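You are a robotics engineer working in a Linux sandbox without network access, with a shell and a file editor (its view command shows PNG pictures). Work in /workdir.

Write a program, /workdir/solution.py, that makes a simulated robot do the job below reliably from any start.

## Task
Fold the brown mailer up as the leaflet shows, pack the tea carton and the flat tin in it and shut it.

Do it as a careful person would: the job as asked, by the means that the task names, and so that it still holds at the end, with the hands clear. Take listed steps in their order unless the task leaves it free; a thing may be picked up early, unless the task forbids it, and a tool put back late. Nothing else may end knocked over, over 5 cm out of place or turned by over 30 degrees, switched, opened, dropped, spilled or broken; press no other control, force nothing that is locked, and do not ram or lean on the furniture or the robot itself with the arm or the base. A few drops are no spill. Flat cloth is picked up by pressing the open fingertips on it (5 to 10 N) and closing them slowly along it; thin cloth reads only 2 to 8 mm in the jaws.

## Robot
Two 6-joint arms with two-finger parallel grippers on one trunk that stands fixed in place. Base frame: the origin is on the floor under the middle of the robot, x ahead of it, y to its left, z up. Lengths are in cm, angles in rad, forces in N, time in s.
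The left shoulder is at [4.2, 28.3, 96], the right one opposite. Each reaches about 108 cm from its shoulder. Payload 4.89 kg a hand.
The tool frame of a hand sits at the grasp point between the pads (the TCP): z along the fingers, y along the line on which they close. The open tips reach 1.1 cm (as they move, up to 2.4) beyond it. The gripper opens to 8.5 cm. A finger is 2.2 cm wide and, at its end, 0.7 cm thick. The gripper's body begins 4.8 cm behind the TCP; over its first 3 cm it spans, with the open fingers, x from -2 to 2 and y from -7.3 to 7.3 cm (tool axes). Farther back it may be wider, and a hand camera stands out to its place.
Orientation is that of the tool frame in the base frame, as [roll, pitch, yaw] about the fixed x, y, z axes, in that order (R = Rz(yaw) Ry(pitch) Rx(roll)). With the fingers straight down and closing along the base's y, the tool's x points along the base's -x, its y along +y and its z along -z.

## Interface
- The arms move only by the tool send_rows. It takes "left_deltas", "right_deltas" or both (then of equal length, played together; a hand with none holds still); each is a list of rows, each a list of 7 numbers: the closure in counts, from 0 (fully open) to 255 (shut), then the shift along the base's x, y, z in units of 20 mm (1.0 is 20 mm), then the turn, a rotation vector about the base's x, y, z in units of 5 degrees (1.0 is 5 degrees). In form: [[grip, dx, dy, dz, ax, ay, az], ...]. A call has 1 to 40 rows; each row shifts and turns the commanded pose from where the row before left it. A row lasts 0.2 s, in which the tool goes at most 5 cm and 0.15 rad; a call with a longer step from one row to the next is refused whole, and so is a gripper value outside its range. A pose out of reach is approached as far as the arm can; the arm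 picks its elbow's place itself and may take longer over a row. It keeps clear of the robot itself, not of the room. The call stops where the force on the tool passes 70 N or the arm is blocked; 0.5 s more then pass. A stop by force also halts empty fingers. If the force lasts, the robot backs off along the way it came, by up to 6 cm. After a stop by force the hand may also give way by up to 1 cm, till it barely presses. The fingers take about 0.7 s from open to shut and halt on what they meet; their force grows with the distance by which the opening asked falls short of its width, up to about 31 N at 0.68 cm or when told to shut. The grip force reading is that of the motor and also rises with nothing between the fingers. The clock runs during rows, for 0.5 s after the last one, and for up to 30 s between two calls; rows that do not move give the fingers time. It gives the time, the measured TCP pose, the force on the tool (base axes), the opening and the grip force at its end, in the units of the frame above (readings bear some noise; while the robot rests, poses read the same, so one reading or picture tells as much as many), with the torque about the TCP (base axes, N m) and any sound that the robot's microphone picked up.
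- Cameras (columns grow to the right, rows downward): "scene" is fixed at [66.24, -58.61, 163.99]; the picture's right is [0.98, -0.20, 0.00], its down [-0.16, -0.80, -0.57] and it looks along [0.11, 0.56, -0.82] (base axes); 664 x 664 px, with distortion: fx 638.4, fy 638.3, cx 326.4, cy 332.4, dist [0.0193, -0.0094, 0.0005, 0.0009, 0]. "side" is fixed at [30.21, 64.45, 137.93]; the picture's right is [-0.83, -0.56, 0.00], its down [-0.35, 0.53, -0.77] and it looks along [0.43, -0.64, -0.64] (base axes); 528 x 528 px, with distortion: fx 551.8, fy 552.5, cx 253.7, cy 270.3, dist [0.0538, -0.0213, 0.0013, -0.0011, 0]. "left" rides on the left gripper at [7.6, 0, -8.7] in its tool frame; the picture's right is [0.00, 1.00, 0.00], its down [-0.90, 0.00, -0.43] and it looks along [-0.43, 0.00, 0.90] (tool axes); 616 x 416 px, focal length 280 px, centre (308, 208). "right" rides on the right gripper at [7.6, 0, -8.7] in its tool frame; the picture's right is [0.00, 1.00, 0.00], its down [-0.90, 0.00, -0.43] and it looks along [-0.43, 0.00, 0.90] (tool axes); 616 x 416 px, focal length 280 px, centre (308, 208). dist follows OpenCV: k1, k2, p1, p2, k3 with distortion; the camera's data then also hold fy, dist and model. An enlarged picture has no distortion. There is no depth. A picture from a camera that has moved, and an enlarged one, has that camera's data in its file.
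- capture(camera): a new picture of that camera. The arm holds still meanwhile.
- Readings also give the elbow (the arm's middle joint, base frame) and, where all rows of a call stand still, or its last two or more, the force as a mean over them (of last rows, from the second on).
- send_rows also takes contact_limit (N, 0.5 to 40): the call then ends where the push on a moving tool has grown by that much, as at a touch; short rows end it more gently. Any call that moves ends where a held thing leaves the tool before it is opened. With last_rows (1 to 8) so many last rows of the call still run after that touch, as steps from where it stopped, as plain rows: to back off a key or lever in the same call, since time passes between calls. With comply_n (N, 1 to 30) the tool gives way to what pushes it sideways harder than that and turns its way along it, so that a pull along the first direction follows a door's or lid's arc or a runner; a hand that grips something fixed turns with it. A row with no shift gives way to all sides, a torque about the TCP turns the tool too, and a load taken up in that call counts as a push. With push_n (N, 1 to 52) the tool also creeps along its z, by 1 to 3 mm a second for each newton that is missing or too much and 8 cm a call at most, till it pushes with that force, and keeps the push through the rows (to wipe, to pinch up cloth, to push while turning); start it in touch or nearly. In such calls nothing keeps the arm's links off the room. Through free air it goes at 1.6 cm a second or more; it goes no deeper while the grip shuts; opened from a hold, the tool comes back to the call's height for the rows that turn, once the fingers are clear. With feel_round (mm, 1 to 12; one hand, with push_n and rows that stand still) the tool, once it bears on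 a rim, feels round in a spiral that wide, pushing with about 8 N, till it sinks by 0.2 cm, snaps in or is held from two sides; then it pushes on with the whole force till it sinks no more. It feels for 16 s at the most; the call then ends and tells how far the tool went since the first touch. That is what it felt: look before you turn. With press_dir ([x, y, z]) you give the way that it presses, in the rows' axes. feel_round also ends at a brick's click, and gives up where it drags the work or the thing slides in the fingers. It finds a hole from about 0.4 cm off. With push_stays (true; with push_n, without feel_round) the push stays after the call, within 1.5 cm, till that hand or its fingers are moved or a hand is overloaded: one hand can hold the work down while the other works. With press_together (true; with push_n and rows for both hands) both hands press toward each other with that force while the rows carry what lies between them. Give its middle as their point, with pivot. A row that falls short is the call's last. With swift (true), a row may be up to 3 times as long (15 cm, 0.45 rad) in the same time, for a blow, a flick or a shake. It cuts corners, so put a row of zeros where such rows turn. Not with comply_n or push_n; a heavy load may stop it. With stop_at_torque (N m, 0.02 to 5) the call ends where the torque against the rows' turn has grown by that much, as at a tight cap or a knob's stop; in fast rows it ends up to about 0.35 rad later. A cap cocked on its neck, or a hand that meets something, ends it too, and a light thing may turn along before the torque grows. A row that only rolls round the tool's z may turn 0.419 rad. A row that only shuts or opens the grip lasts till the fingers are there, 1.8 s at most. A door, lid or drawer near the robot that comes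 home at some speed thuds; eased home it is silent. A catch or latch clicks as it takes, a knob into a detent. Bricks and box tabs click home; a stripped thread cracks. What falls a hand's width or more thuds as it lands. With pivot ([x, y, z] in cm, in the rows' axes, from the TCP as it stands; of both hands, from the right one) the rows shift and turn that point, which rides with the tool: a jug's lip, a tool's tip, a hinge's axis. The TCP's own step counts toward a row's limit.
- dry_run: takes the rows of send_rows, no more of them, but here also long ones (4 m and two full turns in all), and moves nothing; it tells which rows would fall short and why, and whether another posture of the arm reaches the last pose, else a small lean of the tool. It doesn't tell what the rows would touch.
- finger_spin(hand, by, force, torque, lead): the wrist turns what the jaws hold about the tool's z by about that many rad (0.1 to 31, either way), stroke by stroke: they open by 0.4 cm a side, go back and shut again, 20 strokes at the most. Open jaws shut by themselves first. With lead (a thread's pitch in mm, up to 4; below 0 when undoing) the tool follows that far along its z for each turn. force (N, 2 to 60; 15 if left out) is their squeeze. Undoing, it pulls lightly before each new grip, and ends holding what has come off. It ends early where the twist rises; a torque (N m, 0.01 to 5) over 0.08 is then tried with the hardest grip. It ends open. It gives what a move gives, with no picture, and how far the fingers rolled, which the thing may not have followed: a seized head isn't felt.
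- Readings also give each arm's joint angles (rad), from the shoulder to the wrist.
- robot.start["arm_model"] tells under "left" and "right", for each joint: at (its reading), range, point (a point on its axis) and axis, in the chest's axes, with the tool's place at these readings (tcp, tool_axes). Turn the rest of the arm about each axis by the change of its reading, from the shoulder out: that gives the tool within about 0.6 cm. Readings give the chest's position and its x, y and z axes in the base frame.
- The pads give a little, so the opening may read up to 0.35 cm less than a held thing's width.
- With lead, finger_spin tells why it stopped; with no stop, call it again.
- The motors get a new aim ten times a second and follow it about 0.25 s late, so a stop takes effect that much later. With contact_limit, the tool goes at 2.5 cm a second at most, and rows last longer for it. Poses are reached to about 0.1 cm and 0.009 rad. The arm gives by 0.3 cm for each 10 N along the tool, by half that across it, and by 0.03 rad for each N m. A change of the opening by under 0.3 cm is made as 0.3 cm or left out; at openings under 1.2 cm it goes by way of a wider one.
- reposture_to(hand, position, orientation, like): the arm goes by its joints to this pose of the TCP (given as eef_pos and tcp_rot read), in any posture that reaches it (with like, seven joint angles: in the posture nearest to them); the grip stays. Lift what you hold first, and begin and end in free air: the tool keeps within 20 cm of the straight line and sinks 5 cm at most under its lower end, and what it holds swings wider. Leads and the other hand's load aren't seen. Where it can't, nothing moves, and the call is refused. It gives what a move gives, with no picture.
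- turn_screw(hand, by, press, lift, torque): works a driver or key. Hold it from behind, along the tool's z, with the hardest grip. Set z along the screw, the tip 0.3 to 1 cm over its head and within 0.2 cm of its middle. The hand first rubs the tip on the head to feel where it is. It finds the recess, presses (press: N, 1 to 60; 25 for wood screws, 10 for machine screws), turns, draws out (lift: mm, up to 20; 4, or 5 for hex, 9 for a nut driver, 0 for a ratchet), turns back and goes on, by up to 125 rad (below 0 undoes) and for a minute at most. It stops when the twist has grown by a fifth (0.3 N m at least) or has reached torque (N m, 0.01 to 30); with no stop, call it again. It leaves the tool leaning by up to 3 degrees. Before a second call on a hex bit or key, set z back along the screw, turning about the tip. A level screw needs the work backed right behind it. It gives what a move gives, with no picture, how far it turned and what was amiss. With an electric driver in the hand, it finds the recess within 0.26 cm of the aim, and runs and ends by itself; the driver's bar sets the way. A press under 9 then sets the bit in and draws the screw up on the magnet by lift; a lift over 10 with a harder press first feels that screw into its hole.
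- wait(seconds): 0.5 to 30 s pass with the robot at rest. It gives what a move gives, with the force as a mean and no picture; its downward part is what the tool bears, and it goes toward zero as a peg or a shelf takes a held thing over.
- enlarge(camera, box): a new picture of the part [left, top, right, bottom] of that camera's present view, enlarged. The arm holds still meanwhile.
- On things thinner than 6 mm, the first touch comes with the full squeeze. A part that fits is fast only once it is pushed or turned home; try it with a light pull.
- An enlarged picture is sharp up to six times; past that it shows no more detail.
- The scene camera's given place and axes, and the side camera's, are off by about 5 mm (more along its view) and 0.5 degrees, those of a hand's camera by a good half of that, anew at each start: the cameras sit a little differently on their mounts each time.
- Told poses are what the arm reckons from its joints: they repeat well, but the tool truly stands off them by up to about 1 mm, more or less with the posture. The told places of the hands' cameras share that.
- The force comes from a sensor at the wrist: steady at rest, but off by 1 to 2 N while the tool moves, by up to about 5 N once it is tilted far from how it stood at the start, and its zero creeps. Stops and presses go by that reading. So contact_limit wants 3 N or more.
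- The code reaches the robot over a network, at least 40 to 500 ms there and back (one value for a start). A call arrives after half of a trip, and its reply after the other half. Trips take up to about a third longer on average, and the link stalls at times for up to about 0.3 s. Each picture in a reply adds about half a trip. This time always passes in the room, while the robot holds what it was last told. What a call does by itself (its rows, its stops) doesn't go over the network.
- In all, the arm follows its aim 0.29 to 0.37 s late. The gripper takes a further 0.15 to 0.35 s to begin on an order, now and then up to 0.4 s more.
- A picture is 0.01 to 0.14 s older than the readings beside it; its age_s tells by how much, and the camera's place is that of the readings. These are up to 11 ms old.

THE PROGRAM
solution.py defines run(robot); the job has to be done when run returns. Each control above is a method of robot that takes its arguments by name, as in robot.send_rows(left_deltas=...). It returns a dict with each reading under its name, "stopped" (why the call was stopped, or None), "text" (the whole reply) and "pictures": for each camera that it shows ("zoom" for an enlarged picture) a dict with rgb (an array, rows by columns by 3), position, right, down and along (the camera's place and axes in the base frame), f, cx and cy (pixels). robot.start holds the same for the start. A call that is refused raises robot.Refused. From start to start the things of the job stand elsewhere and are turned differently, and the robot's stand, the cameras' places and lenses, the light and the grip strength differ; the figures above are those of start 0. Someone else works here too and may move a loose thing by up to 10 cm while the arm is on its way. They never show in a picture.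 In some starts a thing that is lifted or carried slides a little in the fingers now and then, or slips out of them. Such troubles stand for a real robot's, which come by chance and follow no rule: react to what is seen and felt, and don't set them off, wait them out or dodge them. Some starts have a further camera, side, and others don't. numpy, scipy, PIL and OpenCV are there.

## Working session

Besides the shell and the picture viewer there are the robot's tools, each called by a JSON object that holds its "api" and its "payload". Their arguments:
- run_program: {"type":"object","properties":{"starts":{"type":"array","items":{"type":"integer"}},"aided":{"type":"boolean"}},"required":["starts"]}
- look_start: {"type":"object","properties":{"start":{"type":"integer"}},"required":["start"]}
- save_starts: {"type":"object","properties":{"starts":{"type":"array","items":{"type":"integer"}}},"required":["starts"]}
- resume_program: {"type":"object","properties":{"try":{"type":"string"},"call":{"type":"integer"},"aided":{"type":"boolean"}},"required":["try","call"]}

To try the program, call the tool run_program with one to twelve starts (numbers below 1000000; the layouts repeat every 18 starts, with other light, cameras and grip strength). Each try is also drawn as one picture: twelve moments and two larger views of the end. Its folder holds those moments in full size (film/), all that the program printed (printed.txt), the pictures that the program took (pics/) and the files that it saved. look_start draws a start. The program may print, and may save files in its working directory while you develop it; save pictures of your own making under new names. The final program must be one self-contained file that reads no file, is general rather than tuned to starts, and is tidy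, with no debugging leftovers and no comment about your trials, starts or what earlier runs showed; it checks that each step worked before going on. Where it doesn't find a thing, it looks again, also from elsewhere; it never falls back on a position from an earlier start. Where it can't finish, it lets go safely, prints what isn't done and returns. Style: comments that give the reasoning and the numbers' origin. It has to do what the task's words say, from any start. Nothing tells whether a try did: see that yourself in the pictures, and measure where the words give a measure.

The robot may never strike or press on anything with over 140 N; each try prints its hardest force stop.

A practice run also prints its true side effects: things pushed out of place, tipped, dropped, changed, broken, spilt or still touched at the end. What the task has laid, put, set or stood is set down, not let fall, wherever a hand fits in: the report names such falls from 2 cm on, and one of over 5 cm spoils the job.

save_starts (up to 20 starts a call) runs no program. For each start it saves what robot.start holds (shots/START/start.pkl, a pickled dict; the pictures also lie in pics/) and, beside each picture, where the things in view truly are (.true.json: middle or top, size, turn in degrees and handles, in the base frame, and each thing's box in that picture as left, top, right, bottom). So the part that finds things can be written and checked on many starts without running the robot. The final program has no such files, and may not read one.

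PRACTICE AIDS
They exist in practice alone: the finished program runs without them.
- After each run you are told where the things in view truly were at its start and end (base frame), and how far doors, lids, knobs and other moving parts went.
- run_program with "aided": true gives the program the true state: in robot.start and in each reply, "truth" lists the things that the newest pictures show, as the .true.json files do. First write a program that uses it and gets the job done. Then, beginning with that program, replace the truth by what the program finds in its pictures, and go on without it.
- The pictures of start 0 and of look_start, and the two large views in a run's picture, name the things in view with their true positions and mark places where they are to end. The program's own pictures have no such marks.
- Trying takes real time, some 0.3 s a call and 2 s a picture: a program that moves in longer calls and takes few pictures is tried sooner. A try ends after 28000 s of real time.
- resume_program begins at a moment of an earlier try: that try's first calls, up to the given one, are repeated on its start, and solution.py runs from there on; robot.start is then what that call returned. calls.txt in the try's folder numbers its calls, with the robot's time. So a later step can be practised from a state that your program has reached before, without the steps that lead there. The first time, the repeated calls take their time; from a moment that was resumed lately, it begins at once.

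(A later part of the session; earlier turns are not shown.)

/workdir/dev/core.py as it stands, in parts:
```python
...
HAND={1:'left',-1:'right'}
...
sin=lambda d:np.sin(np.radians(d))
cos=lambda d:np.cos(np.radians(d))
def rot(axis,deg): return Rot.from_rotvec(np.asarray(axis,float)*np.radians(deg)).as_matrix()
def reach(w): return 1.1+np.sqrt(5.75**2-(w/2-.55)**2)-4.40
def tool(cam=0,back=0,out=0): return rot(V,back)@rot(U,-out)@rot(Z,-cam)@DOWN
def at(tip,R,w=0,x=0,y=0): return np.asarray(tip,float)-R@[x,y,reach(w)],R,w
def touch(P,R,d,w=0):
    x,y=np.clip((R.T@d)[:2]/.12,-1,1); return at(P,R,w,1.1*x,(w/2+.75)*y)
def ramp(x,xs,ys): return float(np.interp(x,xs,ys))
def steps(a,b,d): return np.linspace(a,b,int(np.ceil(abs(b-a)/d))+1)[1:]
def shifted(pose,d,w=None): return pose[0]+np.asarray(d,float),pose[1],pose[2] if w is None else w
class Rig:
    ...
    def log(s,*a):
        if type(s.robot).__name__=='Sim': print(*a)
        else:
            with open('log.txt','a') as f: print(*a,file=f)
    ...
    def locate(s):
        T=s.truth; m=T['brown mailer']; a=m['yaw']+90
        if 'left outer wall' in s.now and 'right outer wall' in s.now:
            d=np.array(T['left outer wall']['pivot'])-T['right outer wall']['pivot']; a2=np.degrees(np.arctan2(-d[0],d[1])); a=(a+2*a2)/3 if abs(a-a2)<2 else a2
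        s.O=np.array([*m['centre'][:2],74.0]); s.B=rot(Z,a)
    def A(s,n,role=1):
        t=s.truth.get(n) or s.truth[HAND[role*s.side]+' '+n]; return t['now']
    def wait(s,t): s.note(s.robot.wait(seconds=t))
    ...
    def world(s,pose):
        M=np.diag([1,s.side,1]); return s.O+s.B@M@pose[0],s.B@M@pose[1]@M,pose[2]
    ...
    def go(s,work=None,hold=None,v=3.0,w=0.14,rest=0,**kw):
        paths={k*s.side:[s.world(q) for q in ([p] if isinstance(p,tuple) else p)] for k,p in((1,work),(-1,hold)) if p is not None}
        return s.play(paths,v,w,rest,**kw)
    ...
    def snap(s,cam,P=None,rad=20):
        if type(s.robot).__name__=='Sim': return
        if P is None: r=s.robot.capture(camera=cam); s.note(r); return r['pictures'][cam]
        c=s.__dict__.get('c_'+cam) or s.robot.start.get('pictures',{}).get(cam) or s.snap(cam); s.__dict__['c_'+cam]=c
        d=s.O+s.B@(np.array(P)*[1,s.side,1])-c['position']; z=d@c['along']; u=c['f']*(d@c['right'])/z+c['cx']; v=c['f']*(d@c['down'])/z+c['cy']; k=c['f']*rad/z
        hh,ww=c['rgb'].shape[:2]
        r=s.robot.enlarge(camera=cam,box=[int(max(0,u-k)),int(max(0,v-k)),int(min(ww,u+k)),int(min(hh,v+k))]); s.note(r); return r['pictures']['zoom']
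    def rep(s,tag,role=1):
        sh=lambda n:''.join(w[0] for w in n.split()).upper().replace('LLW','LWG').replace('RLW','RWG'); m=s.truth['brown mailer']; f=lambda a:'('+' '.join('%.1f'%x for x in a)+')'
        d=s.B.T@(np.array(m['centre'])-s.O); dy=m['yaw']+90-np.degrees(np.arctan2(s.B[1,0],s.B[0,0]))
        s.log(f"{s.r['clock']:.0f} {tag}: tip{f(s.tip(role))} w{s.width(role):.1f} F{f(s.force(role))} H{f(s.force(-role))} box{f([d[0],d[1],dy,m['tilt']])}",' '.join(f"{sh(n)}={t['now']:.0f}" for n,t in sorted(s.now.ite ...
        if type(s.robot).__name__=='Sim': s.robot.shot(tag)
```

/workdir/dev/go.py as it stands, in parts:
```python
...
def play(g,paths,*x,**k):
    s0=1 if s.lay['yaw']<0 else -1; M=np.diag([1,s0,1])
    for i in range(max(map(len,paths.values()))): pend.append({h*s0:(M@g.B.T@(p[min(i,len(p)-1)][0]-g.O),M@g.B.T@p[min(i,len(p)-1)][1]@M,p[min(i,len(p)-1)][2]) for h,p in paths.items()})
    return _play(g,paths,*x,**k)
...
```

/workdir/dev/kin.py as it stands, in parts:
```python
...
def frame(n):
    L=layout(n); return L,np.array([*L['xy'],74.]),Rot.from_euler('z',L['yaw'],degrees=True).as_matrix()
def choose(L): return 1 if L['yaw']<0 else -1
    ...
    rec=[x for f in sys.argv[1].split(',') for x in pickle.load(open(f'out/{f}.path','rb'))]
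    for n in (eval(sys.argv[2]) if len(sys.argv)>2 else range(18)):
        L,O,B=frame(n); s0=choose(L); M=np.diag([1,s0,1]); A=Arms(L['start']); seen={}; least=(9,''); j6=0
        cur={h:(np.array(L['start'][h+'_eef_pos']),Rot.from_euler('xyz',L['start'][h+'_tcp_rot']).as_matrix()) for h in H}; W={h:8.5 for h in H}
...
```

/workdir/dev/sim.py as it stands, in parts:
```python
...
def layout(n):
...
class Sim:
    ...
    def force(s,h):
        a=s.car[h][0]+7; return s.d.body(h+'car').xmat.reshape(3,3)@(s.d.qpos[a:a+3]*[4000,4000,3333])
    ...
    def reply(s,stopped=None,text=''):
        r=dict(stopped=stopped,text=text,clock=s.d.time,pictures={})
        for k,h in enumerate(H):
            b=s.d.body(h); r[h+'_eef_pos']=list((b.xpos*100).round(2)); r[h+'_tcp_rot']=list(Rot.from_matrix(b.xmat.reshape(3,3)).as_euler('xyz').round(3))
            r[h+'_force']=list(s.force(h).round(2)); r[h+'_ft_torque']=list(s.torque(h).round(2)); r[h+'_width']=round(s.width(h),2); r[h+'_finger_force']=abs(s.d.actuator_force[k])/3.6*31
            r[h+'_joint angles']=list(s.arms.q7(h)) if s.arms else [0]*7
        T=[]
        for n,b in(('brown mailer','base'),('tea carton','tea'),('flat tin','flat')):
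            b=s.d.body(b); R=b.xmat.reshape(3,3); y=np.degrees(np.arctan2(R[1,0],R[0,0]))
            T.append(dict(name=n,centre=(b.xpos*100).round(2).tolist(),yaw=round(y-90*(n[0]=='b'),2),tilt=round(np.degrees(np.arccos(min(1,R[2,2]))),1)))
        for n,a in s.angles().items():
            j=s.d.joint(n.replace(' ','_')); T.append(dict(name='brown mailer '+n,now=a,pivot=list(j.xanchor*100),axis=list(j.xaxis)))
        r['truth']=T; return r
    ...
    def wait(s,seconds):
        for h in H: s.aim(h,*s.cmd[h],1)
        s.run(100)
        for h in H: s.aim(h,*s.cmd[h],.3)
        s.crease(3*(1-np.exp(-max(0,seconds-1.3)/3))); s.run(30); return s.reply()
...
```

View /workdir/dev/out/lay.png

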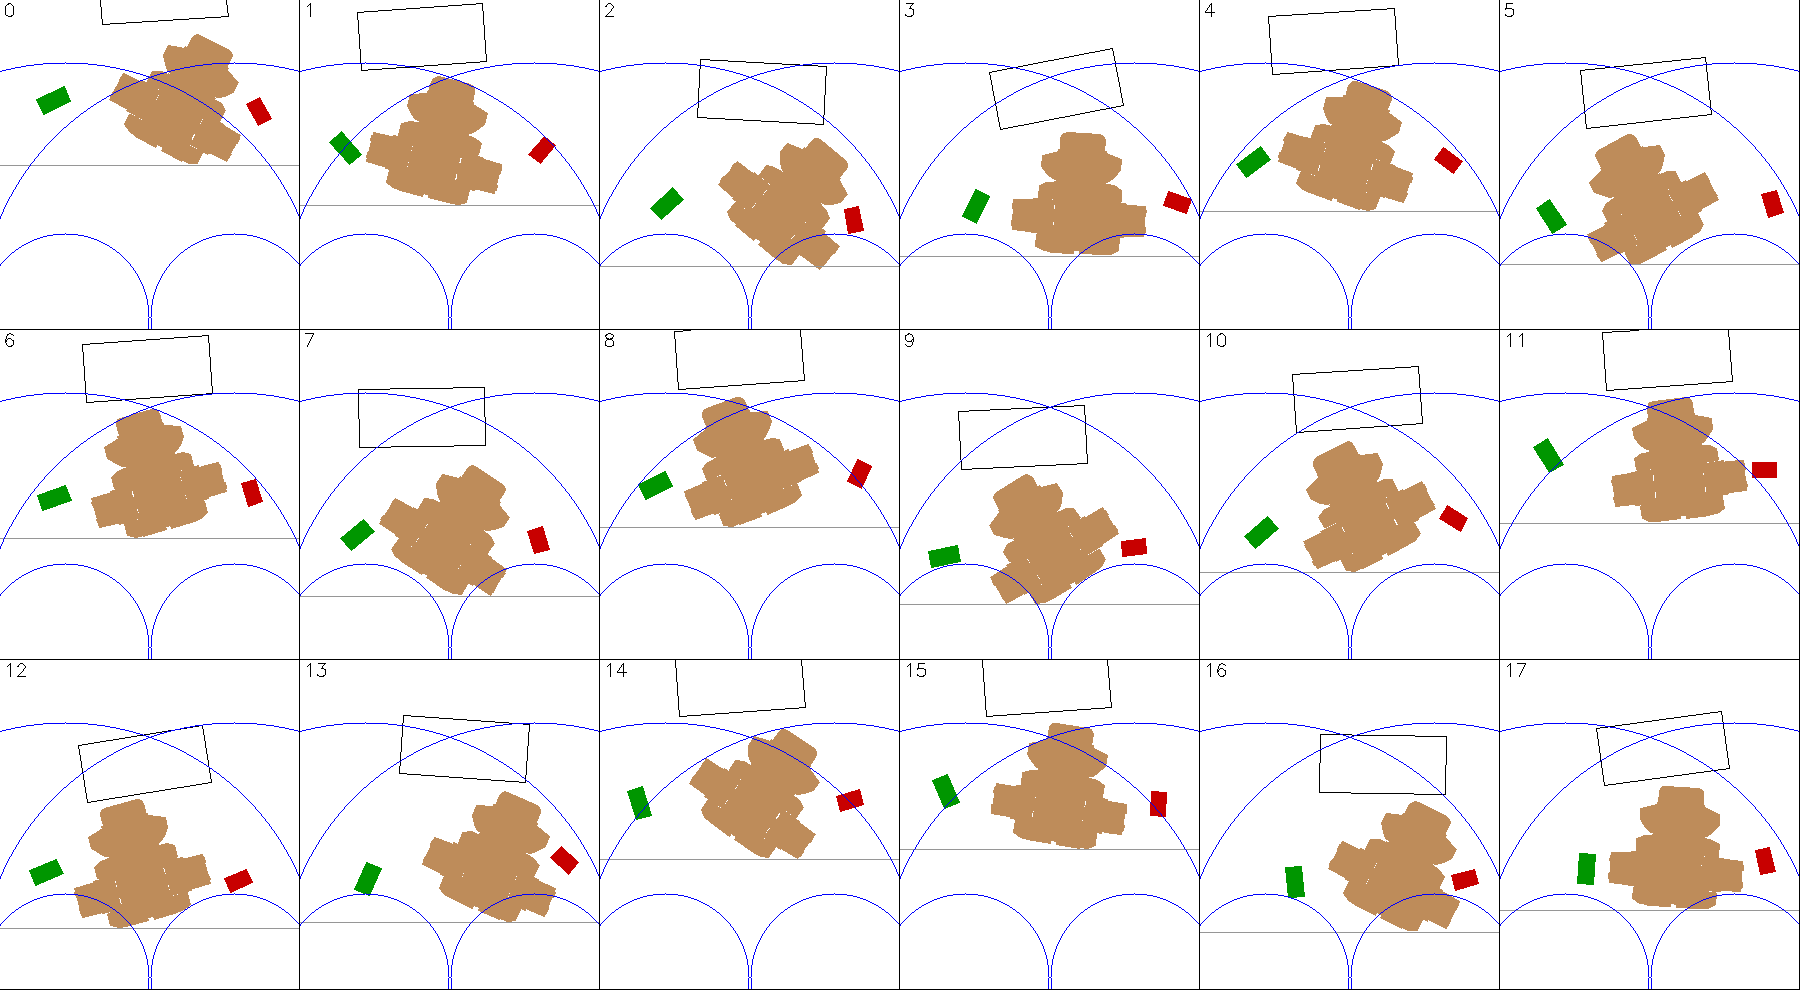

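```bash
cd /workdir/dev; cat > st.py <<'E'
def swing(d,a):
    """unit vectors along a panel (hinge to edge) and out of its inner face; d points from the flat panel's edge to its hinge"""
    return -d*cos(a)+Z*sin(a), d*sin(a)+Z*cos(a)
def pry(g,H,d,r,hand,N,top):
    H=np.array(H,float)
    def P(a,r,z): return hand(H+swing(d,a)[0]*r+Z*z,a)
    g.go([P(0,r+.8,9),P(0,r+.8,.6)],v=4); f0=g.force(); g.go(P(0,r+.8,-.2),v=.5,rest=2); fz=(g.force()-f0)[2]; z=-.2+max(0,fz-.5)/30
    k=N*.045; g.go([P(0,r+.8,z),P(0,r-k,z)],v=.6)
    for i in range(4):
        f=-(g.force()-f0)@d
        if f>N-1.5: break
        k+=min(.4,(N-f)*.05); g.go(P(0,r-k,z),v=.5)
    g.rep(f'pry fz={fz:.1f} z={z:.2f} k={k:.2f}')
    g.go([P(a,r-k,z) for a in steps(0,14,4)],v=.6)
    g.go([P(a,r-k,z) for a in steps(14,top,5)],v=1.2); g.wait(2); g.rep('   top')
    a=.55*(top-14.5); g.go([P(b,r-k,z) for b in steps(top,a,5)]+[P(a,r+1.5,z)],v=1.5); g.rep('   set')
def outline(t):
    x,y=t['size'][:2]; R=rot(Z,t['yaw'])[:2,:2]
    return np.array([(i*x/2,j*y/2) for i in(-1,0,1) for j in(-1,0,1)])@R.T+t['centre'][:2]
def place(g):
    """poses (x, y, yaw) on the way to a square place between the two goods"""
    P=np.vstack([outline(g.truth[k]) for k in('tea carton','flat tin') if k in g.truth]); a=np.array([*g.O[:2],np.degrees(np.arctan2(g.B[1,0],g.B[0,0]))])
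    def gap(q):
        d=np.abs((P-q[:2])@rot(Z,q[2])[:2,:2])-[5.6,22.3]; return np.min(np.where(d.max(1)>0,np.linalg.norm(np.maximum(d,0),axis=1),d.max(1)))
    edge=a[0]-max(11.8*cos(a[2])+11.3*abs(sin(a[2])),5*cos(a[2])+22*abs(sin(a[2])))
    xs=np.arange(edge+10,a[0]+9.1); b=max((np.array([x,y,0]) for x in xs for y in np.arange(-10,10.1)),key=lambda q:min(gap(q),5)-.12*abs(q[0]-52)-.1*abs(q[1]))
    t=np.linspace(0,1,13)[1:,None]; ways=[a+(b-a)*t**e for e in([1,1,1],[1,.5,2],[.5,.5,2],[2,.5,2],[2,.5,1],[2,1,.5])]
    return max(ways,key=lambda w:min(2,*map(gap,w)))
def stand(g):
    g.side=1 if g.B[1,0]<0 else -1; v=3.0
    Rh=tool(cam=-90,back=26,out=-32); pin=lambda z:touch((9.6,v-2,z),Rh,-Z)
    R=tool(cam=90,back=-8); w=5
    g.go(at((-12,v+8,20),R,w),shifted(pin(0),(0,-8,16)),v=4.5); g.go(hold=[pin(6),pin(1.2)],v=4); g.go(hold=pin(-.9),v=.7)
    pry(g,(5.53,v,0),U,17.33,lambda p,a:at(p+Z*.75*sin(8),R,w,0,-np.sign(R[0,1])*w/2),8,42)
    H=np.array([5.53,v,.15]); a0=g.A('back wall')+g.A('front wall')*.36; out=lambda a:ramp(a,[30,88],[0,ramp(g.O[0],[60,70],[0,20])])
    def P(a,r=17.1):
        w=ramp(a,[20,75],[8.5,2.5]); R=tool(cam=90,back=ramp(a,[15,35,70,88],[-10,-15,-15,0]))@rot(V,0); e,n=swing(U,a); R=rot(R[:,1]*np.sign(R[0,1]),-out(a))@R
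        return at(H+e*r-n*.15+R[:,2]*ramp(a,[8,14],[1.8,2.5]),R,w,0,-np.sign(R[0,1])*w/2)
    g.go([shifted(P(a0,18.6),Z*2),P(a0,18.6),P(a0)],v=1.5); g.rep('under')
    g.go([P(a) for a in steps(a0,50,5)],v=1.5); g.rep('50')
    g.go([P(a) for a in steps(50,88,5)],v=1.5); g.rep('88')
    o=out(88)
    def Q(a,f,w=0,up=0):
        """base at a, front wall pinched and f from the table"""
        R=tool(cam=90,back=f-90,out=o); e=swing(U,f)[0]
        return H+swing(U,a)[0]*11.08+e*(6.25+up)+R[:,2]*(2.4-reach(.3)),R,w
    g.go(Q(88,90,2.5),v=1); g.go(Q(88,90),rest=3); g.rep('pinch')
    g.go([Q(a,max(90,a-6)) for a in steps(90,98,4)],v=1); g.wait(4); g.rep('98')
    g.go([Q(a,90) for a in steps(98,50,5)],v=1.2); g.rep('50')
    g.go(hold=[shifted(pin(0),-Rh[:,2]*3),shifted(pin(0),-Rh[:,2]*3+(0,-10,10)),at((4,-26,22),tool(cam=-90,out=-10),8.5)],v=4)
    g.go([Q(a,90) for a in steps(50,0,5)],v=1.2); g.rep('down')
    way=[]
    for x,y,a in place(g): g.O=np.array([x,y,74.]); g.B=rot(Z,a); way.append(g.world(Q(0,90)))
    g.play({g.side:way},v=1.5); g.rep('placed')
    g.go([Q(0,f) for f in steps(90,112,4)],v=1); g.rep('112')
    pin_flap(g)
    g.go([Q(0,f) for f in steps(112,75,4)],v=1); g.go(Q(0,75,3),rest=2); g.go(Q(0,75,3,6)); g.rep('free')
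def flap_pin(z): return at((0,-17.5,z),tool(cam=-90,out=-20),8.5,1.1)
def pin_flap(g):
    g.go(hold=[flap_pin(16),flap_pin(1.2)],v=4.5); g.go(hold=flap_pin(-.9),v=.7)
def swap(g):
    """the worker pins its flap, then the holder lets go and becomes the worker"""
    g.side*=-1; pin_flap(g); g.side*=-1; g.go(hold=[flap_pin(2),flap_pin(16)],v=4); g.side*=-1
def front(g,top=143):
    H=np.array([-5.55,2.8,.15]); R=tool(); a0=g.A('front wall')-22
    def P(a):
        e,n=swing(U,a); return at(H+e*ramp(a,[60,90,top],[4.6,5.5,4.7])-n*.15,R,0,-1.1)
    g.go([shifted(P(a0),Z*8),P(a0)],v=4); g.rep('front')
    g.go([P(a) for a in steps(a0,120,7)],v=1); g.rep('120')
    g.go([P(a) for a in steps(120,top,4)],v=.6); g.rep('top'); g.wait(8)
    g.go([P(a) for a in steps(top,65,8)]+[shifted(P(65),Z*10)],v=2); g.rep('set')
def back(g,top=143):
    H=np.array([5.53,0,.15]); a0=g.A('back wall')-8; far=ramp(g.O[0],[56,64],[0,12])
    def P(a):
        R=tool(back=ramp(a,[50,80],[-far,0]),out=ramp(a,[50,80],[20,0])); e,n=swing(-U,a)
        return at(H+V*ramp(a,[60,90],[4,0])+e*22.7-n*.15+R[:,2]*ramp(a,[a0,a0+12,80],[.5,2.2,2.5]),R,0,1.1)
    g.go([shifted(P(a0),(-8,14,5)),shifted(P(a0),(-2,6,4.5)),P(a0)],v=4); g.rep('hook')
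    g.go([P(a) for a in steps(a0,62,3)],v=1.2); g.rep('62')
    g.go([P(a) for a in steps(62,90,5)],v=2)
    def Q(a,r):
        R=tool(back=ramp(r,[10,20],[20,0])); e,n=swing(-U,a); return at(H+e*r-n*.15,R,0,1.1)
    g.go([Q(a,20) for a in steps(95,138,5)],v=2); g.rep('138')
    g.go([Q(ramp(r,[6,12,20],[127,131,138]),r) for r in steps(20,5.7,2)],v=2); g.rep('down')
    g.go([Q(a,ramp(a,[127,top],[5.7,5])) for a in steps(127,top,4)],v=.6); g.rep('top'); g.wait(8)
    g.go([Q(127,5.7)]+[Q(ramp(r,[6,12,20],[127,125,120]),r) for r in steps(6,20,3)]+[Q(a,20) for a in steps(120,72,8)]+[shifted(Q(72,20),(0,20,0))],v=3); g.rep('set')
def ear(g,s,top=152):
    """s=1: back ear, -1: front ear"""
    name='back' if s>0 else 'front'; b=g.A(name+' wall'); e,n=swing(-s*U,b); H=np.array([s*5.54,8.74,.15])+e*1.7
    def P(a):
        d=V*cos(a)+n*sin(a); m=n*cos(a)-V*sin(a)
        R=tool(back=ramp(a,[20,100],[6,-10]),out=50) if s>0 else tool(back=ramp(a,[0,60],[-10,0]),out=ramp(a,[0,100],[20,35]))
        return touch(H+d*3.6-m*.15,R,m)
    a0=g.A(name+' ear')-25; R=P(a0)[1]
    g.go([shifted(P(a0),(0,9,12)),shifted(P(a0),(0,4,3)),P(a0)],v=4); g.rep(name+' ear')
    g.go([P(a) for a in steps(a0,90,10)],v=1.2); g.rep('90')
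    g.go([P(a) for a in steps(90,top,10)],v=1.0); g.rep('top'); g.wait(3)
    g.go([P(a) for a in steps(top,65,10)]+[shifted(P(65),(0,5,5)),shifted(P(65),(0,9,12))],v=3); g.rep('set')
def crease(g):
    Rh=tool(cam=-90,back=-12,out=-10); pin=lambda z:touch((-1.5,12.8,z),Rh,-Z)
    g.go(at((0,27,16),tool(cam=90)),v=4.5); g.go(hold=[shifted(pin(14),(-3,-25,0)),shifted(pin(12),(-3,0,0)),pin(6),pin(1.2)],v=4.5); g.go(hold=pin(-.9),v=.7)
    pry(g,(0,15.5,0),-V,6.5,lambda p,a:at(p,tool(cam=90,out=ramp(a,[10,60],[0,28])),0,-1.1),8,75)
    g.go(hold=[pin(2),shifted(pin(10),(-2,0,0))],v=4)
def base_pin(z): return touch((-.7,-3.5,z),tool(cam=-90,out=-15),-Z)
def roll(g):
    g.go(hold=[shifted(base_pin(11),(-1.5,0,0)),base_pin(6),base_pin(1.2)],v=4); g.go(hold=base_pin(-.9),v=.7)
    b0=g.A('inner wall')+g.A('wall top'); u=-.5
    def spot(a,b,r,t=14):
        e,n=swing(-V,a+b); return np.array([u,9.09,.15])+swing(-V,a)[0]*6.28+swing(-V,a+t)[0]*.69+e*r-n*.15
    def P(a,b,r,w):
        R=tool(out=25); return at(spot(a,b,r),R,w,0,-w/2-ramp(a+b,[100,170],[.75,0]))
    st=P(0,b0,5,0); st=shifted(st,Z*(min(0,1.2-spot(0,b0,5)[2])))
    g.go([shifted(st,(0,3,7)),shifted(st,(0,3,0)),st],v=3); g.rep('under')
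    g.go([P(a,b0+ramp(a,[0,15],[10,20]),4.4,ramp(a,[30,70],[0,6.5])) for a in steps(0,45,6)],v=1.2); g.rep('45')
    g.go([P(a,b0+20,4.4,ramp(a,[30,70],[0,6.5])) for a in steps(45,91,6)],v=1.2); g.rep('91')
    g.go([P(91,b,ramp(b,[50,90],[4.4,3.8]),6.5) for b in steps(b0+20,85,8)],v=1); g.rep('85')
    def S(b):
        p=spot(90,b,ramp(b,[90,180],[3.8,3.6]),ramp(b,[130,180],[14,70])); q=np.array([u,ramp(b,[85,105],[11,9.25]),ramp(b,[85,105,135,180],[4.7,4.3,3.7,3.3])]); d=q-p
        w=np.linalg.norm(d); return at(q,tool(out=ramp(b,[150,180],[1,0])*np.degrees(np.arctan2(-d[2],d[1]))),w,0,w/2)
    for b0,b1 in((85,105),(105,135),(135,165),(165,180)): g.go([S(b) for b in steps(b0,b1,5)],v=.5); g.rep(str(b1))
    g.go(shifted(S(180),0,0),rest=3); g.rep('shut')
    g.go(shifted(S(180),-Z*.6,0),v=.3); g.rep('pushed')
    g.go(shifted(S(180),0,3),rest=3); g.go(shifted(S(180),Z*8,3)); g.rep('free')
E
python go.py st.py 'stand(g)' n=16 to=a16 | tail -5; python go.py st.py 'front(g); swap(g); back(g); ear(g,1); ear(g,-1); swap(g); ear(g,1); ear(g,-1); g.go(hold=flap_pin(14))' n=16 from=a16 to=b16 con=1 | grep -v "front\|120\|62:\|138" | cut -c1-170;  python go.py st.py 'crease(g); roll(g)' n=16 from=b16 to=c16 view='-10,12,17,(0,9,9)' con=1 cols=5 px=330
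```

```text
25 88: tip(6.0 3.0 14.7) w2.4 F(-1.3 -0.3 -0.3) H(2.4 0.0 37.8) box(5.2 -0.1 -0.2 87.2) BW=87 FW=3
27 pinch: tip(5.1 3.0 15.1) w0.3 F(-1.3 -0.1 0.8) H(1.8 0.0 37.8) box(5.3 -0.1 -0.2 87.9) BW=88 FW=2
30 98: tip(7.1 3.0 15.0) w0.3 F(-3.6 -0.3 1.4) H(2.3 0.1 37.5) box(6.2 -0.1 179.9 97.3) BW=97 FW=-4
32 50: tip(-1.6 3.0 12.6) w0.3 F(-1.2 0.3 4.2) H(1.0 -0.0 38.0) box(1.9 -0.1 -0.1 50.6) BW=50 FW=39 LOW=2 ROW=2
37 down: tip(-5.5 3.0 4.0) w0.3 F(-0.5 -0.0 1.6) H(0.0 0.0 -0.0) box(0.0 -0.1 -0.0 0.1) BW=48 FW=89Traceback (most recent call last):
  File "/workdir/dev/go.py", line 30, in <module>
    try: exec(sys.argv[2],G)
         ~~~~^^^^^^^^^^^^^^^
  File "<string>", line 1, in <module>
  File "st.py", line 53, in stand
    for x,y,a in place(g): g.O=np.array([x,y,74.]); g.B=rot(Z,a); way.append(g.world(Q(0,90)))
                 ~~~~~^^^
  File "st.py", line 22, in place
    P=np.vstack([outline(g.truth[k]) for k in('tea carton','flat tin') if k in g.truth]); a=np.array([*g.O[:2],np.degrees(np.arctan2(g.B[1,0],g.B[0,0]))])
                 ~~~~~~~^^^^^^^^^^^^
  File "st.py", line 18, in outline
    x,y=t['size'][:2]; R=rot(Z,t['yaw'])[:2,:2]
        ~^^^^^^^^
KeyError: 'size'
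Traceback (most recent call last):
  File "/workdir/dev/go.py", line 8, in <module>
    if fr: s.load(open(f'out/{fr}.st','rb').read())
                  ~~~~^^^^^^^^^^^^^^^^^^^^^
FileNotFoundError: [Errno 2] No such file or directory: 'out/a16.st'
Traceback (most recent call last):
  File "/workdir/dev/go.py", line 8, in <module>
    if fr: s.load(open(f'out/{fr}.st','rb').read())
                  ~~~~^^^^^^^^^^^^^^^^^^^^^
FileNotFoundError: [Errno 2] No such file or directory: 'out/b16.st'
```

View /workdir/dev/out/a.png

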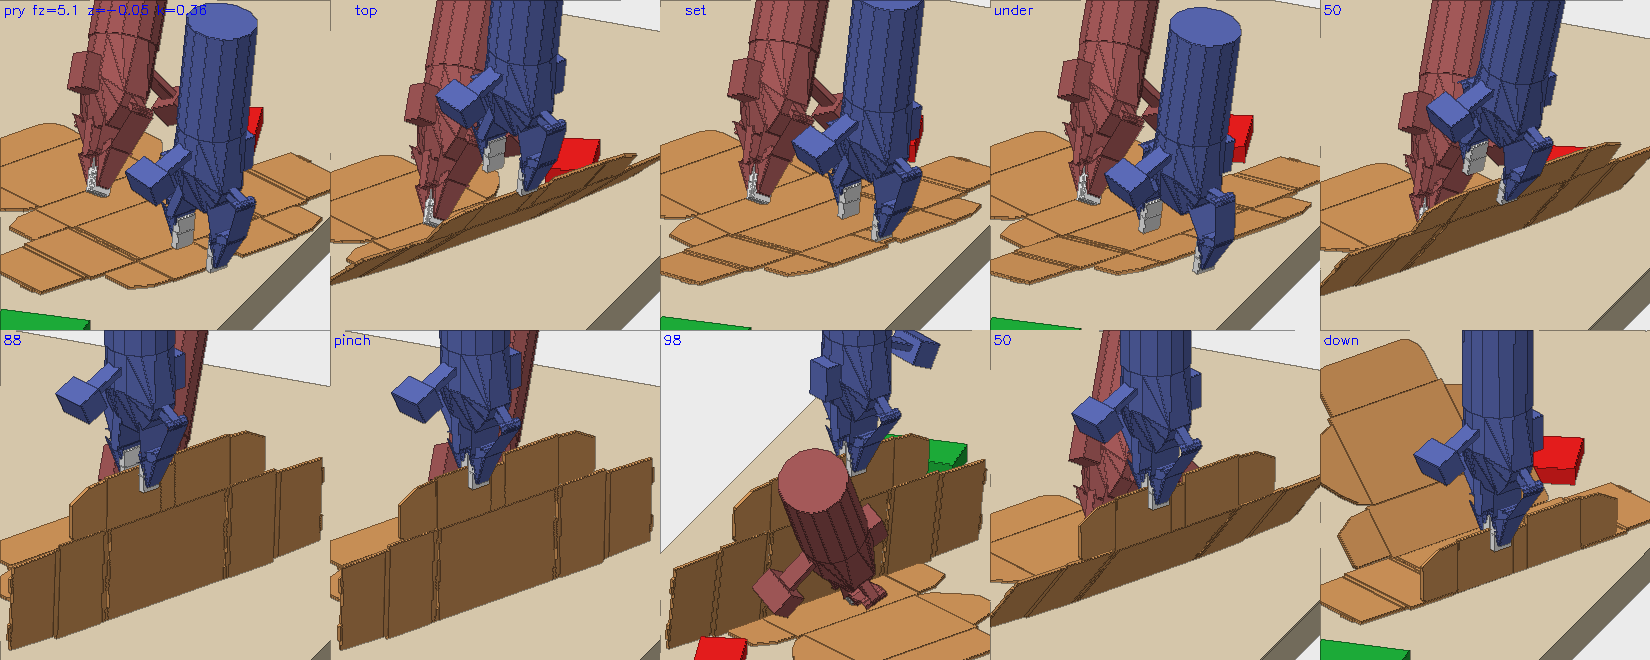

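```bash
cd /workdir/dev; sed -i "s/T.append(dict(name=n,centre=/T.append(dict(name=n,size=(10,5.4,2) if n[0]=='t' else (8,5,1.9),centre=/" sim.py
python - <<'E'
s=open('kin.py').read()
s=s.replace("    for n in (eval(sys.argv[2]) if len(sys.argv)>2 else range(18)):\n        L,O,B=frame(n); s0=choose(L);","""    first=sys.argv[1][0]=='a'
    if first: rec=rec[:[t for t,p in rec].index('placed')]
    for n in range(18) if first else [(44,-7,1),(44,-7,-1),(44,3,1),(56,-7,1),(56,-7,-1),(64,-3,1),(64,-3,-1)]:
        if first: L,O,B=frame(n); s0=choose(L)
        else: L=layout(11); L.update(xy=n[:2],yaw=0); O=np.array([*n[:2],74.]); B=np.eye(3); s0=n[2]
        pass;""")
open('kin.py','w').write(s)
E
python go.py st.py 'stand(g)' n=16 to=a16 | tail -4; python go.py st.py 'print(g.O); front(g); swap(g); back(g); ear(g,1); ear(g,-1); swap(g); ear(g,1); ear(g,-1); g.go(hold=flap_pin(14))' n=16 from=a16 to=b16 con=1 | grep -v "front:\|120:\|62:\|138:" | cut -c1-170;  python go.py st.py 'crease(g); roll(g)' n=16 from=b16 to=c16 view='-10,12,17,(0,9,9)' con=1 cols=5 px=330
```

```text
40 placed: tip(-5.5 3.0 4.0) w0.3 F(-0.3 -0.4 1.5) H(0.0 0.0 -0.0) box(0.0 -0.1 -0.1 0.1) BW=48 FW=89
42 112: tip(-4.1 3.0 3.8) w0.3 F(0.1 -0.5 2.0) H(0.0 0.0 -0.0) box(0.0 -0.1 -0.1 0.1) BW=48 FW=111
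50 free: tip(-8.1 3.0 9.7) w2.9 F(0.0 0.0 -0.0) H(0.3 2.3 37.5) box(0.0 -0.1 0.1 0.0) BW=48 FW=64
real 15 s, sim 50 s, max force 38
[43.36 -9.11 74.  ]
      {front_wall-leftbp: 3.4}
58 top: tip(-3.0 2.8 3.3) w0.0 F(-1.9 0.3 6.7) H(0.7 1.9 37.4) box(0.1 -0.0 -0.2 0.0) BW=48 FW=140 RFE=-2
      {base-left_front_ear: 11.4, base-right_front_ear: 11.4, front_wall-leftap: 1.8, front_wall-leftbp: 4.5, left_front_ear-left_outer_wall: 5.5, right_front_ear-right_o
63 set: tip(-8.8 2.8 14.4) w0.0 F(0.0 0.0 -0.0) H(0.5 2.3 37.5) box(0.1 -0.0 -0.3 0.0) BW=49 FW=85
73 hook: tip(24.0 4.0 14.3) w0.0 F(0.0 -0.0 -0.0) H(-0.1 0.9 37.6) box(0.1 -0.0 -0.2 0.0) BW=49 FW=85
      {rightap-tuck_flap: 0.8}
82 down: tip(3.3 0.1 4.4) w0.0 F(1.2 0.1 2.4) H(-0.3 1.7 37.6) box(-0.0 -0.0 -0.4 0.0) BW=127 FW=85
      {back_wall-rightap: 2.4}
84 top: tip(2.7 0.1 3.1) w0.0 F(2.2 0.0 8.9) H(-0.3 1.4 37.7) box(-0.0 0.0 -0.4 0.0) BW=140 FW=85 LBE=-2 RBE=-2
      {base-left_back_ear: 27.7, base-right_back_ear: 27.7, back_wall-rightap: 6.6, back_wall-rightbp: 1.7, left_back_ear-left_outer_wall: 7.4, right_back_ear-right_outer
90 set: tip(13.0 20.1 19.1) w0.0 F(0.0 -0.0 -0.0) H(-0.3 1.4 37.6) box(-0.0 0.0 -0.5 0.0) BW=81 FW=84
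93 back ear: tip(8.6 11.6 2.0) w0.0 F(0.0 -0.0 -0.0) H(-0.2 1.5 37.5) box(-0.0 0.0 -0.4 0.0) BW=79 FW=84
96 90: tip(2.4 9.6 1.8) w0.0 F(0.5 1.4 0.1) H(-0.3 1.6 37.5) box(-0.1 0.0 -0.6 0.0) BW=89 FW=83 RBE=86
      {rightap-right_back_ear: 1.4}
98 top: tip(3.0 6.2 1.5) w0.0 F(-0.9 1.3 0.6) H(-0.2 1.5 37.6) box(-0.0 0.0 -0.4 0.0) BW=77 FW=83 RBE=149
      {rightap-right_back_ear: 1.5}
103 set: tip(3.8 20.0 13.8) w0.0 F(0.0 -0.0 -0.0) H(-0.0 2.3 37.5) box(0.1 0.0 -0.1 0.0) BW=81 FW=84 RBE=88
105 front ear: tip(-8.5 11.4 1.7) w0.0 F(0.0 -0.0 -0.0) H(-0.0 2.4 37.7) box(0.1 0.0 -0.1 0.0) BW=82 FW=84 RBE=88
109 90: tip(-2.1 9.7 1.8) w0.0 F(-0.4 1.3 0.1) H(0.1 1.9 37.6) box(0.2 0.1 0.3 0.0) BW=82 FW=88 RBE=88 RFE=85
      {rightap-right_front_ear: 1.4}
111 top: tip(-2.8 6.4 1.6) w0.0 F(1.1 1.3 0.9) H(0.0 1.7 37.5) box(0.1 0.1 0.1 0.0) BW=82 FW=80 RBE=88 RFE=149
      {rightap-right_front_ear: 1.8}
115 set: tip(-3.6 20.2 13.8) w0.0 F(0.0 -0.0 -0.0) H(-0.1 2.3 37.7) box(0.1 0.1 0.0 0.0) BW=83 FW=82 RBE=88 RFE=88
126 back ear: tip(8.5 11.5 2.1) w0.0 F(0.0 0.0 -0.0) H(0.1 0.8 39.3) box(0.1 0.0 0.1 0.0) BW=85 FW=82 RBE=88 RFE=88
129 90: tip(2.2 9.4 1.6) w0.0 F(0.5 1.3 0.1) H(-0.2 0.3 39.3) box(0.1 0.0 0.2 0.0) BW=89 FW=82 LBE=89 RBE=88 RFE=88
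      {leftbp-left_back_ear: 1.3}
131 top: tip(2.9 6.1 1.3) w0.0 F(-1.0 1.2 0.8) H(-0.1 0.1 39.3) box(0.1 -0.0 0.2 0.0) BW=81 FW=82 LBE=150 RBE=88 RFE=88
      {leftbp-left_back_ear: 1.6}
136 set: tip(3.7 19.9 13.7) w0.0 F(0.0 0.0 -0.0) H(0.0 0.1 39.3) box(0.1 0.0 0.2 0.0) BW=81 FW=82 LBE=89 RBE=88 RFE=88
138 front ear: tip(-8.6 11.2 1.6) w0.0 F(0.0 0.0 -0.0) H(0.0 0.1 39.3) box(0.1 0.0 0.2 0.0) BW=80 FW=82 LBE=89 RBE=88 RFE=88
141 90: tip(-2.2 9.6 1.9) w0.0 F(-0.5 1.4 -0.0) H(0.2 0.0 39.2) box(0.1 0.0 0.1 0.0) BW=80 FW=87 LBE=89 LFE=88 RBE=88 RFE=88
      {leftbp-left_front_ear: 1.4}
144 top: tip(-2.9 6.3 1.7) w0.0 F(1.1 1.2 0.9) H(0.1 -0.1 39.2) box(0.1 0.0 0.2 0.0) BW=80 FW=82 LBE=89 LFE=151 RBE=88 RFE=88
      {leftbp-left_front_ear: 1.7}
148 set: tip(-3.7 20.1 13.9) w0.0 F(0.0 0.0 -0.0) H(0.0 0.1 39.3) box(0.1 0.0 0.2 0.0) BW=80 FW=81 LBE=89 LFE=90 RBE=88 RFE=88
real 41 s, sim 150 s, max force 40
  !! ARMS t=159.7 ('near cam cam', np.float64(1.5))
161 pry fz=6.4 z=-0.00 k=0.36: tip(0.0 23.0 0.0) w0.0 F(0.5 10.0 0.3) H(-1.3 -1.1 37.7) box(-0.0 -0.1 -0.2 0.1) BW=83 FW=83 LBE=89 LFE=90 RBE=88 RFE=88
      {rightap-left_outer_wall: 37.8}
166    top: tip(-0.0 18.1 5.4) w0.0 F(-0.4 1.7 -0.5) H(-0.6 -0.8 37.8) box(-0.0 -0.1 -0.3 0.1) BW=83 FW=82 LBE=89 LFE=90 LIW=13 LWT=62 RBE=88 RFE=88
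      {rightap-left_outer_wall: 38.2}
169    set: tip(0.0 23.3 4.1) w0.0 F(0.0 0.0 -0.0) H(-0.3 -0.1 37.8) box(-0.0 -0.1 -0.3 0.1) BW=82 FW=82 LBE=89 LFE=90 LIW=3 LWT=30 RBE=88 RFE=88
      {rightap-left_outer_wall: 38.1}
177 under: tip(-0.5 21.1 0.9) w0.0 F(0.2 1.2 0.6) H(0.1 1.1 39.7) box(-0.0 -0.1 -0.3 0.0) BW=79 FW=82 LBE=89 LFE=90 LIW=4 LWT=36 RBE=88 RFE=88
      {base-rightap: 20.1, base-rightbp: 19.6, left_inner_wall-leftbf: 1.2}
180 45: tip(-0.5 15.4 8.7) w2.3 F(-0.2 1.4 -0.2) H(0.1 0.7 39.7) box(-0.0 -0.1 -0.4 0.0) BW=79 FW=82 LBE=89 LFE=90 LIW=11 LOW=32 LWT=56 RBE=88 RFE=88
      {base-rightap: 20.1, base-rightbp: 19.6}
182 91: tip(-0.5 8.6 8.4) w6.4 F(-0.5 0.9 0.8) H(0.1 0.5 39.7) box(-0.0 -0.1 -0.4 0.0) BW=80 FW=82 LBE=89 LFE=90 LIW=10 LOW=82 LWT=53 RBE=88 RFE=88
      {base-rightap: 20.1, base-rightbp: 19.6}
184 85: tip(-0.5 7.9 6.2) w6.5 F(-0.4 0.3 2.0) H(0.1 0.4 39.7) box(-0.0 -0.1 -0.4 0.0) BW=80 FW=83 LBE=89 LFE=90 LIW=14 LOW=79 LWT=77 RBE=88 RFE=88
      {base-rightap: 20.0, base-rightbp: 19.7}
185 105: tip(-0.5 7.3 5.4) w4.5 F(-0.0 1.8 4.5) H(0.1 0.3 39.7) box(-0.0 -0.1 -0.4 0.0) BW=80 FW=83 LBE=92 LFE=90 LIW=14 LOW=87 LWT=84 RBE=88 RFE=88
      {base-rightap: 20.0, base-rightbp: 19.7, left_wall_top-left_back_ear: 1.1, left_back_ear-left_inner_wall: 1.1, leftap-left_outer_wall: 3.7}
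187 135: tip(-0.5 7.7 4.3) w3.2 F(-0.0 0.9 5.0) H(0.1 0.2 39.7) box(-0.0 -0.2 -0.4 0.0) BW=80 FW=83 LBE=89 LFE=90 LIW=52 LOW=88 LWT=82 RBE=88 RFE=88
      {base-rightap: 20.0, base-rightbp: 19.7, left_wall_top-left_back_ear: 8.6, left_back_ear-left_inner_wall: 2.4, leftap-left_outer_wall: 2.5}
188 165: tip(-0.5 8.3 3.5) w1.7 F(0.4 0.2 4.2) H(0.1 0.2 39.7) box(-0.0 -0.2 -0.4 0.0) BW=80 FW=83 LBE=89 LFE=89 LIW=88 LOW=89 LWT=79 RBE=88 RFE=88
      {base-rightap: 20.0, base-rightbp: 19.7, left_wall_top-left_back_ear: 16.1, left_back_ear-left_inner_wall: 1.7, leftap-left_outer_wall: 3.2}
190 180: tip(-0.5 8.6 3.4) w1.0 F(0.6 -4.0 3.6) H(0.1 0.2 39.7) box(-0.0 -0.2 -0.4 0.0) BW=81 FW=83 LBE=90 LFE=89 LIW=102 LOW=90 LWT=79 RBE=88 RFE=88
      {base-rightap: 20.0, base-rightbp: 19.7, left_front_ear-left_outer_wall: 0.8, left_front_ear-left_inner_wall: 4.5, left_wall_top-left_back_ear: 30.9, left_back_ear-left_inner_wall: 4.9, leftap-left_outer_wall: 4.1}
191 shut: tip(-0.5 8.6 3.4) w0.9 F(0.7 -4.5 4.2) H(0.1 0.2 39.7) box(-0.0 -0.2 -0.4 0.0) BW=81 FW=83 LBE=89 LFE=89 LIW=103 LOW=90 LWT=78 RBE=88 RFE=88
      {base-rightap: 20.0, base-rightbp: 19.6, left_front_ear-left_outer_wall: 1.0, left_front_ear-left_inner_wall: 8.1, left_back_ear-left_outer_wall: 4.8, left_wall_top-left_back_ear: 39.0, left_back_ear-left_inner_wall: 8.4, leftap-left_outer_wall: 30.5}
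192 pushed: tip(-0.5 8.6 3.4) w0.9 F(1.1 -4.3 24.0) H(0.1 0.2 39.7) box(0.0 -0.2 -0.5 0.0) BW=81 FW=83 LBE=89 LFE=89 LIW=103 LOW=90 LWT=78 RBE=88 RFE=88
      {base-rightap: 20.0, base-rightbp: 19.6, left_front_ear-left_outer_wall: 0.8, left_front_ear-left_inner_wall: 6.5, left_back_ear-left_outer_wall: 3.0, left_wall_top-left_back_ear: 26.3, left_back_ear-left_inner_wall: 6.6, leftap-left_outer_wall: 27.1}
194 free: tip(-0.5 8.8 11.4) w2.9 F(0.0 0.0 -0.0) H(0.1 0.1 39.7) box(0.0 -0.2 -0.5 0.0) BW=81 FW=83 LBE=87 LFE=89 LIW=58 LOW=49 LWT=45 RBE=88 RFE=88
      {base-rightap: 20.0, base-rightbp: 19.7}
real 17 s, sim 194 s, max force 40
```

View /workdir/dev/out/a.png

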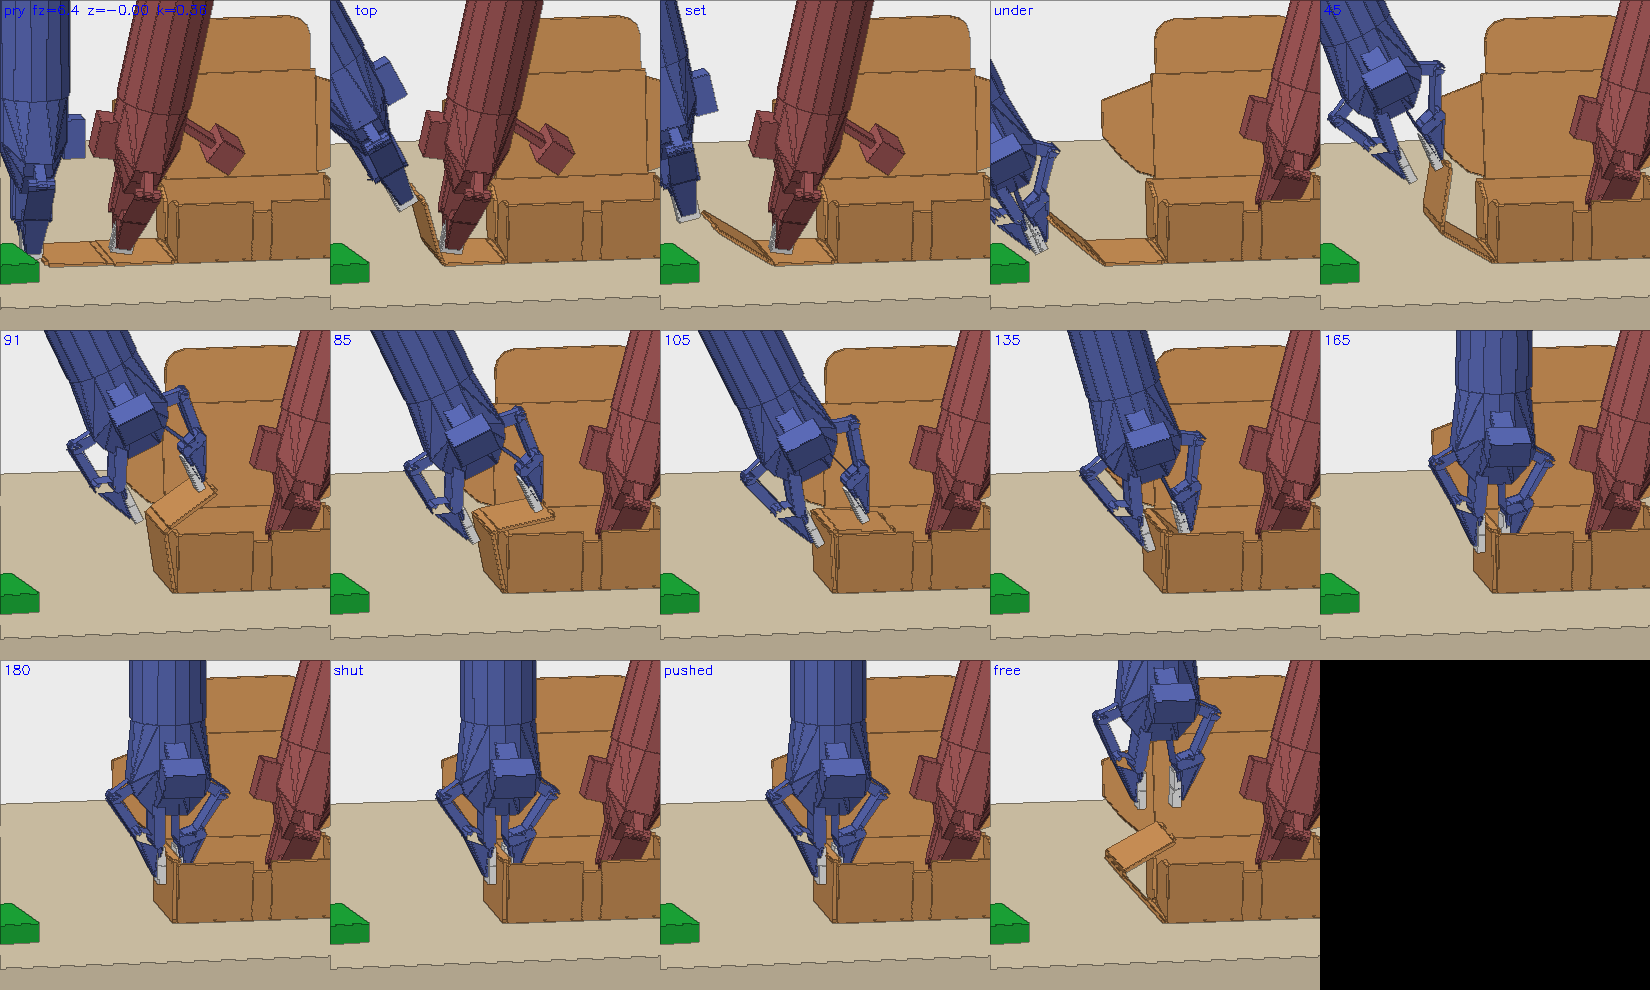

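```bash
cd /workdir/dev; python go.py st.py 'stand(g)' n=0 to=a0 | grep -v "^[0-9]"; python kin.py a0 | grep ": " ; python kin.py a16 | grep ": "; python kin.py b16,c16; cat > m1.py <<'E'
def run(robot):
    g=Rig(robot); g.log(sorted(g.truth))
    stand(g); g.locate(); front(g); swap(g); g.locate(); back(g); g.locate(); ear(g,1); ear(g,-1); swap(g); g.locate(); ear(g,1); ear(g,-1)
    g.go(hold=flap_pin(14)); g.locate(); g.snap('scene',(0,0,4),22); crease(g); g.locate(); roll(g); g.snap('scene',(0,0,4),22)
E
python - <<'E'
s=open('core.py').read()
s=s.replace("t=s.truth.get(n) or s.truth[HAND[role*s.side]+' '+n]; return t['now']","t=s.truth.get(n) or s.truth.get(HAND[role*s.side]+' '+n); return t['now'] if t else 0")
open('core.py','w').write(s)
E
cat core.py st.py m1.py > ../solution.py
```

```text
real 16 s, sim 50 s, max force 38
(44, -7, 1) (44, -7) 0 elbow 1.6 hook j6 1.7 pry fz=6.4 z: near cam cam 1.0; top: near cam cam 1.1
(44, -7, -1) (44, -7) 0 elbow 1.34 set j6 1.9 pry fz=6.4 z: near cam cam 1.0; top: near cam cam 1.1
(44, 3, 1) (44, 3) 0 elbow 1.44 set j6 1.8 pry fz=6.4 z: near cam cam 1.0; top: near cam cam 1.1
(56, -7, 1) (56, -7) 0 elbow 1.17 hook j6 1.6 pry fz=6.4 z: near cam cam 1.0; top: near cam cam 1.1
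(56, -7, -1) (56, -7) 0 elbow 0.93 hook j6 1.8 pry fz=6.4 z: near cam cam 1.0; top: near cam cam 1.1
(64, -3, 1) (64, -3) 0 elbow 0.7 hook j6 1.6 pry fz=6.4 z: near cam cam 1.0; top: near cam cam 1.1
(64, -3, -1) (64, -3) 0 elbow 0.54 hook j6 1.7 pry fz=6.4 z: near cam cam 1.0; top: near cam cam 1.1
```

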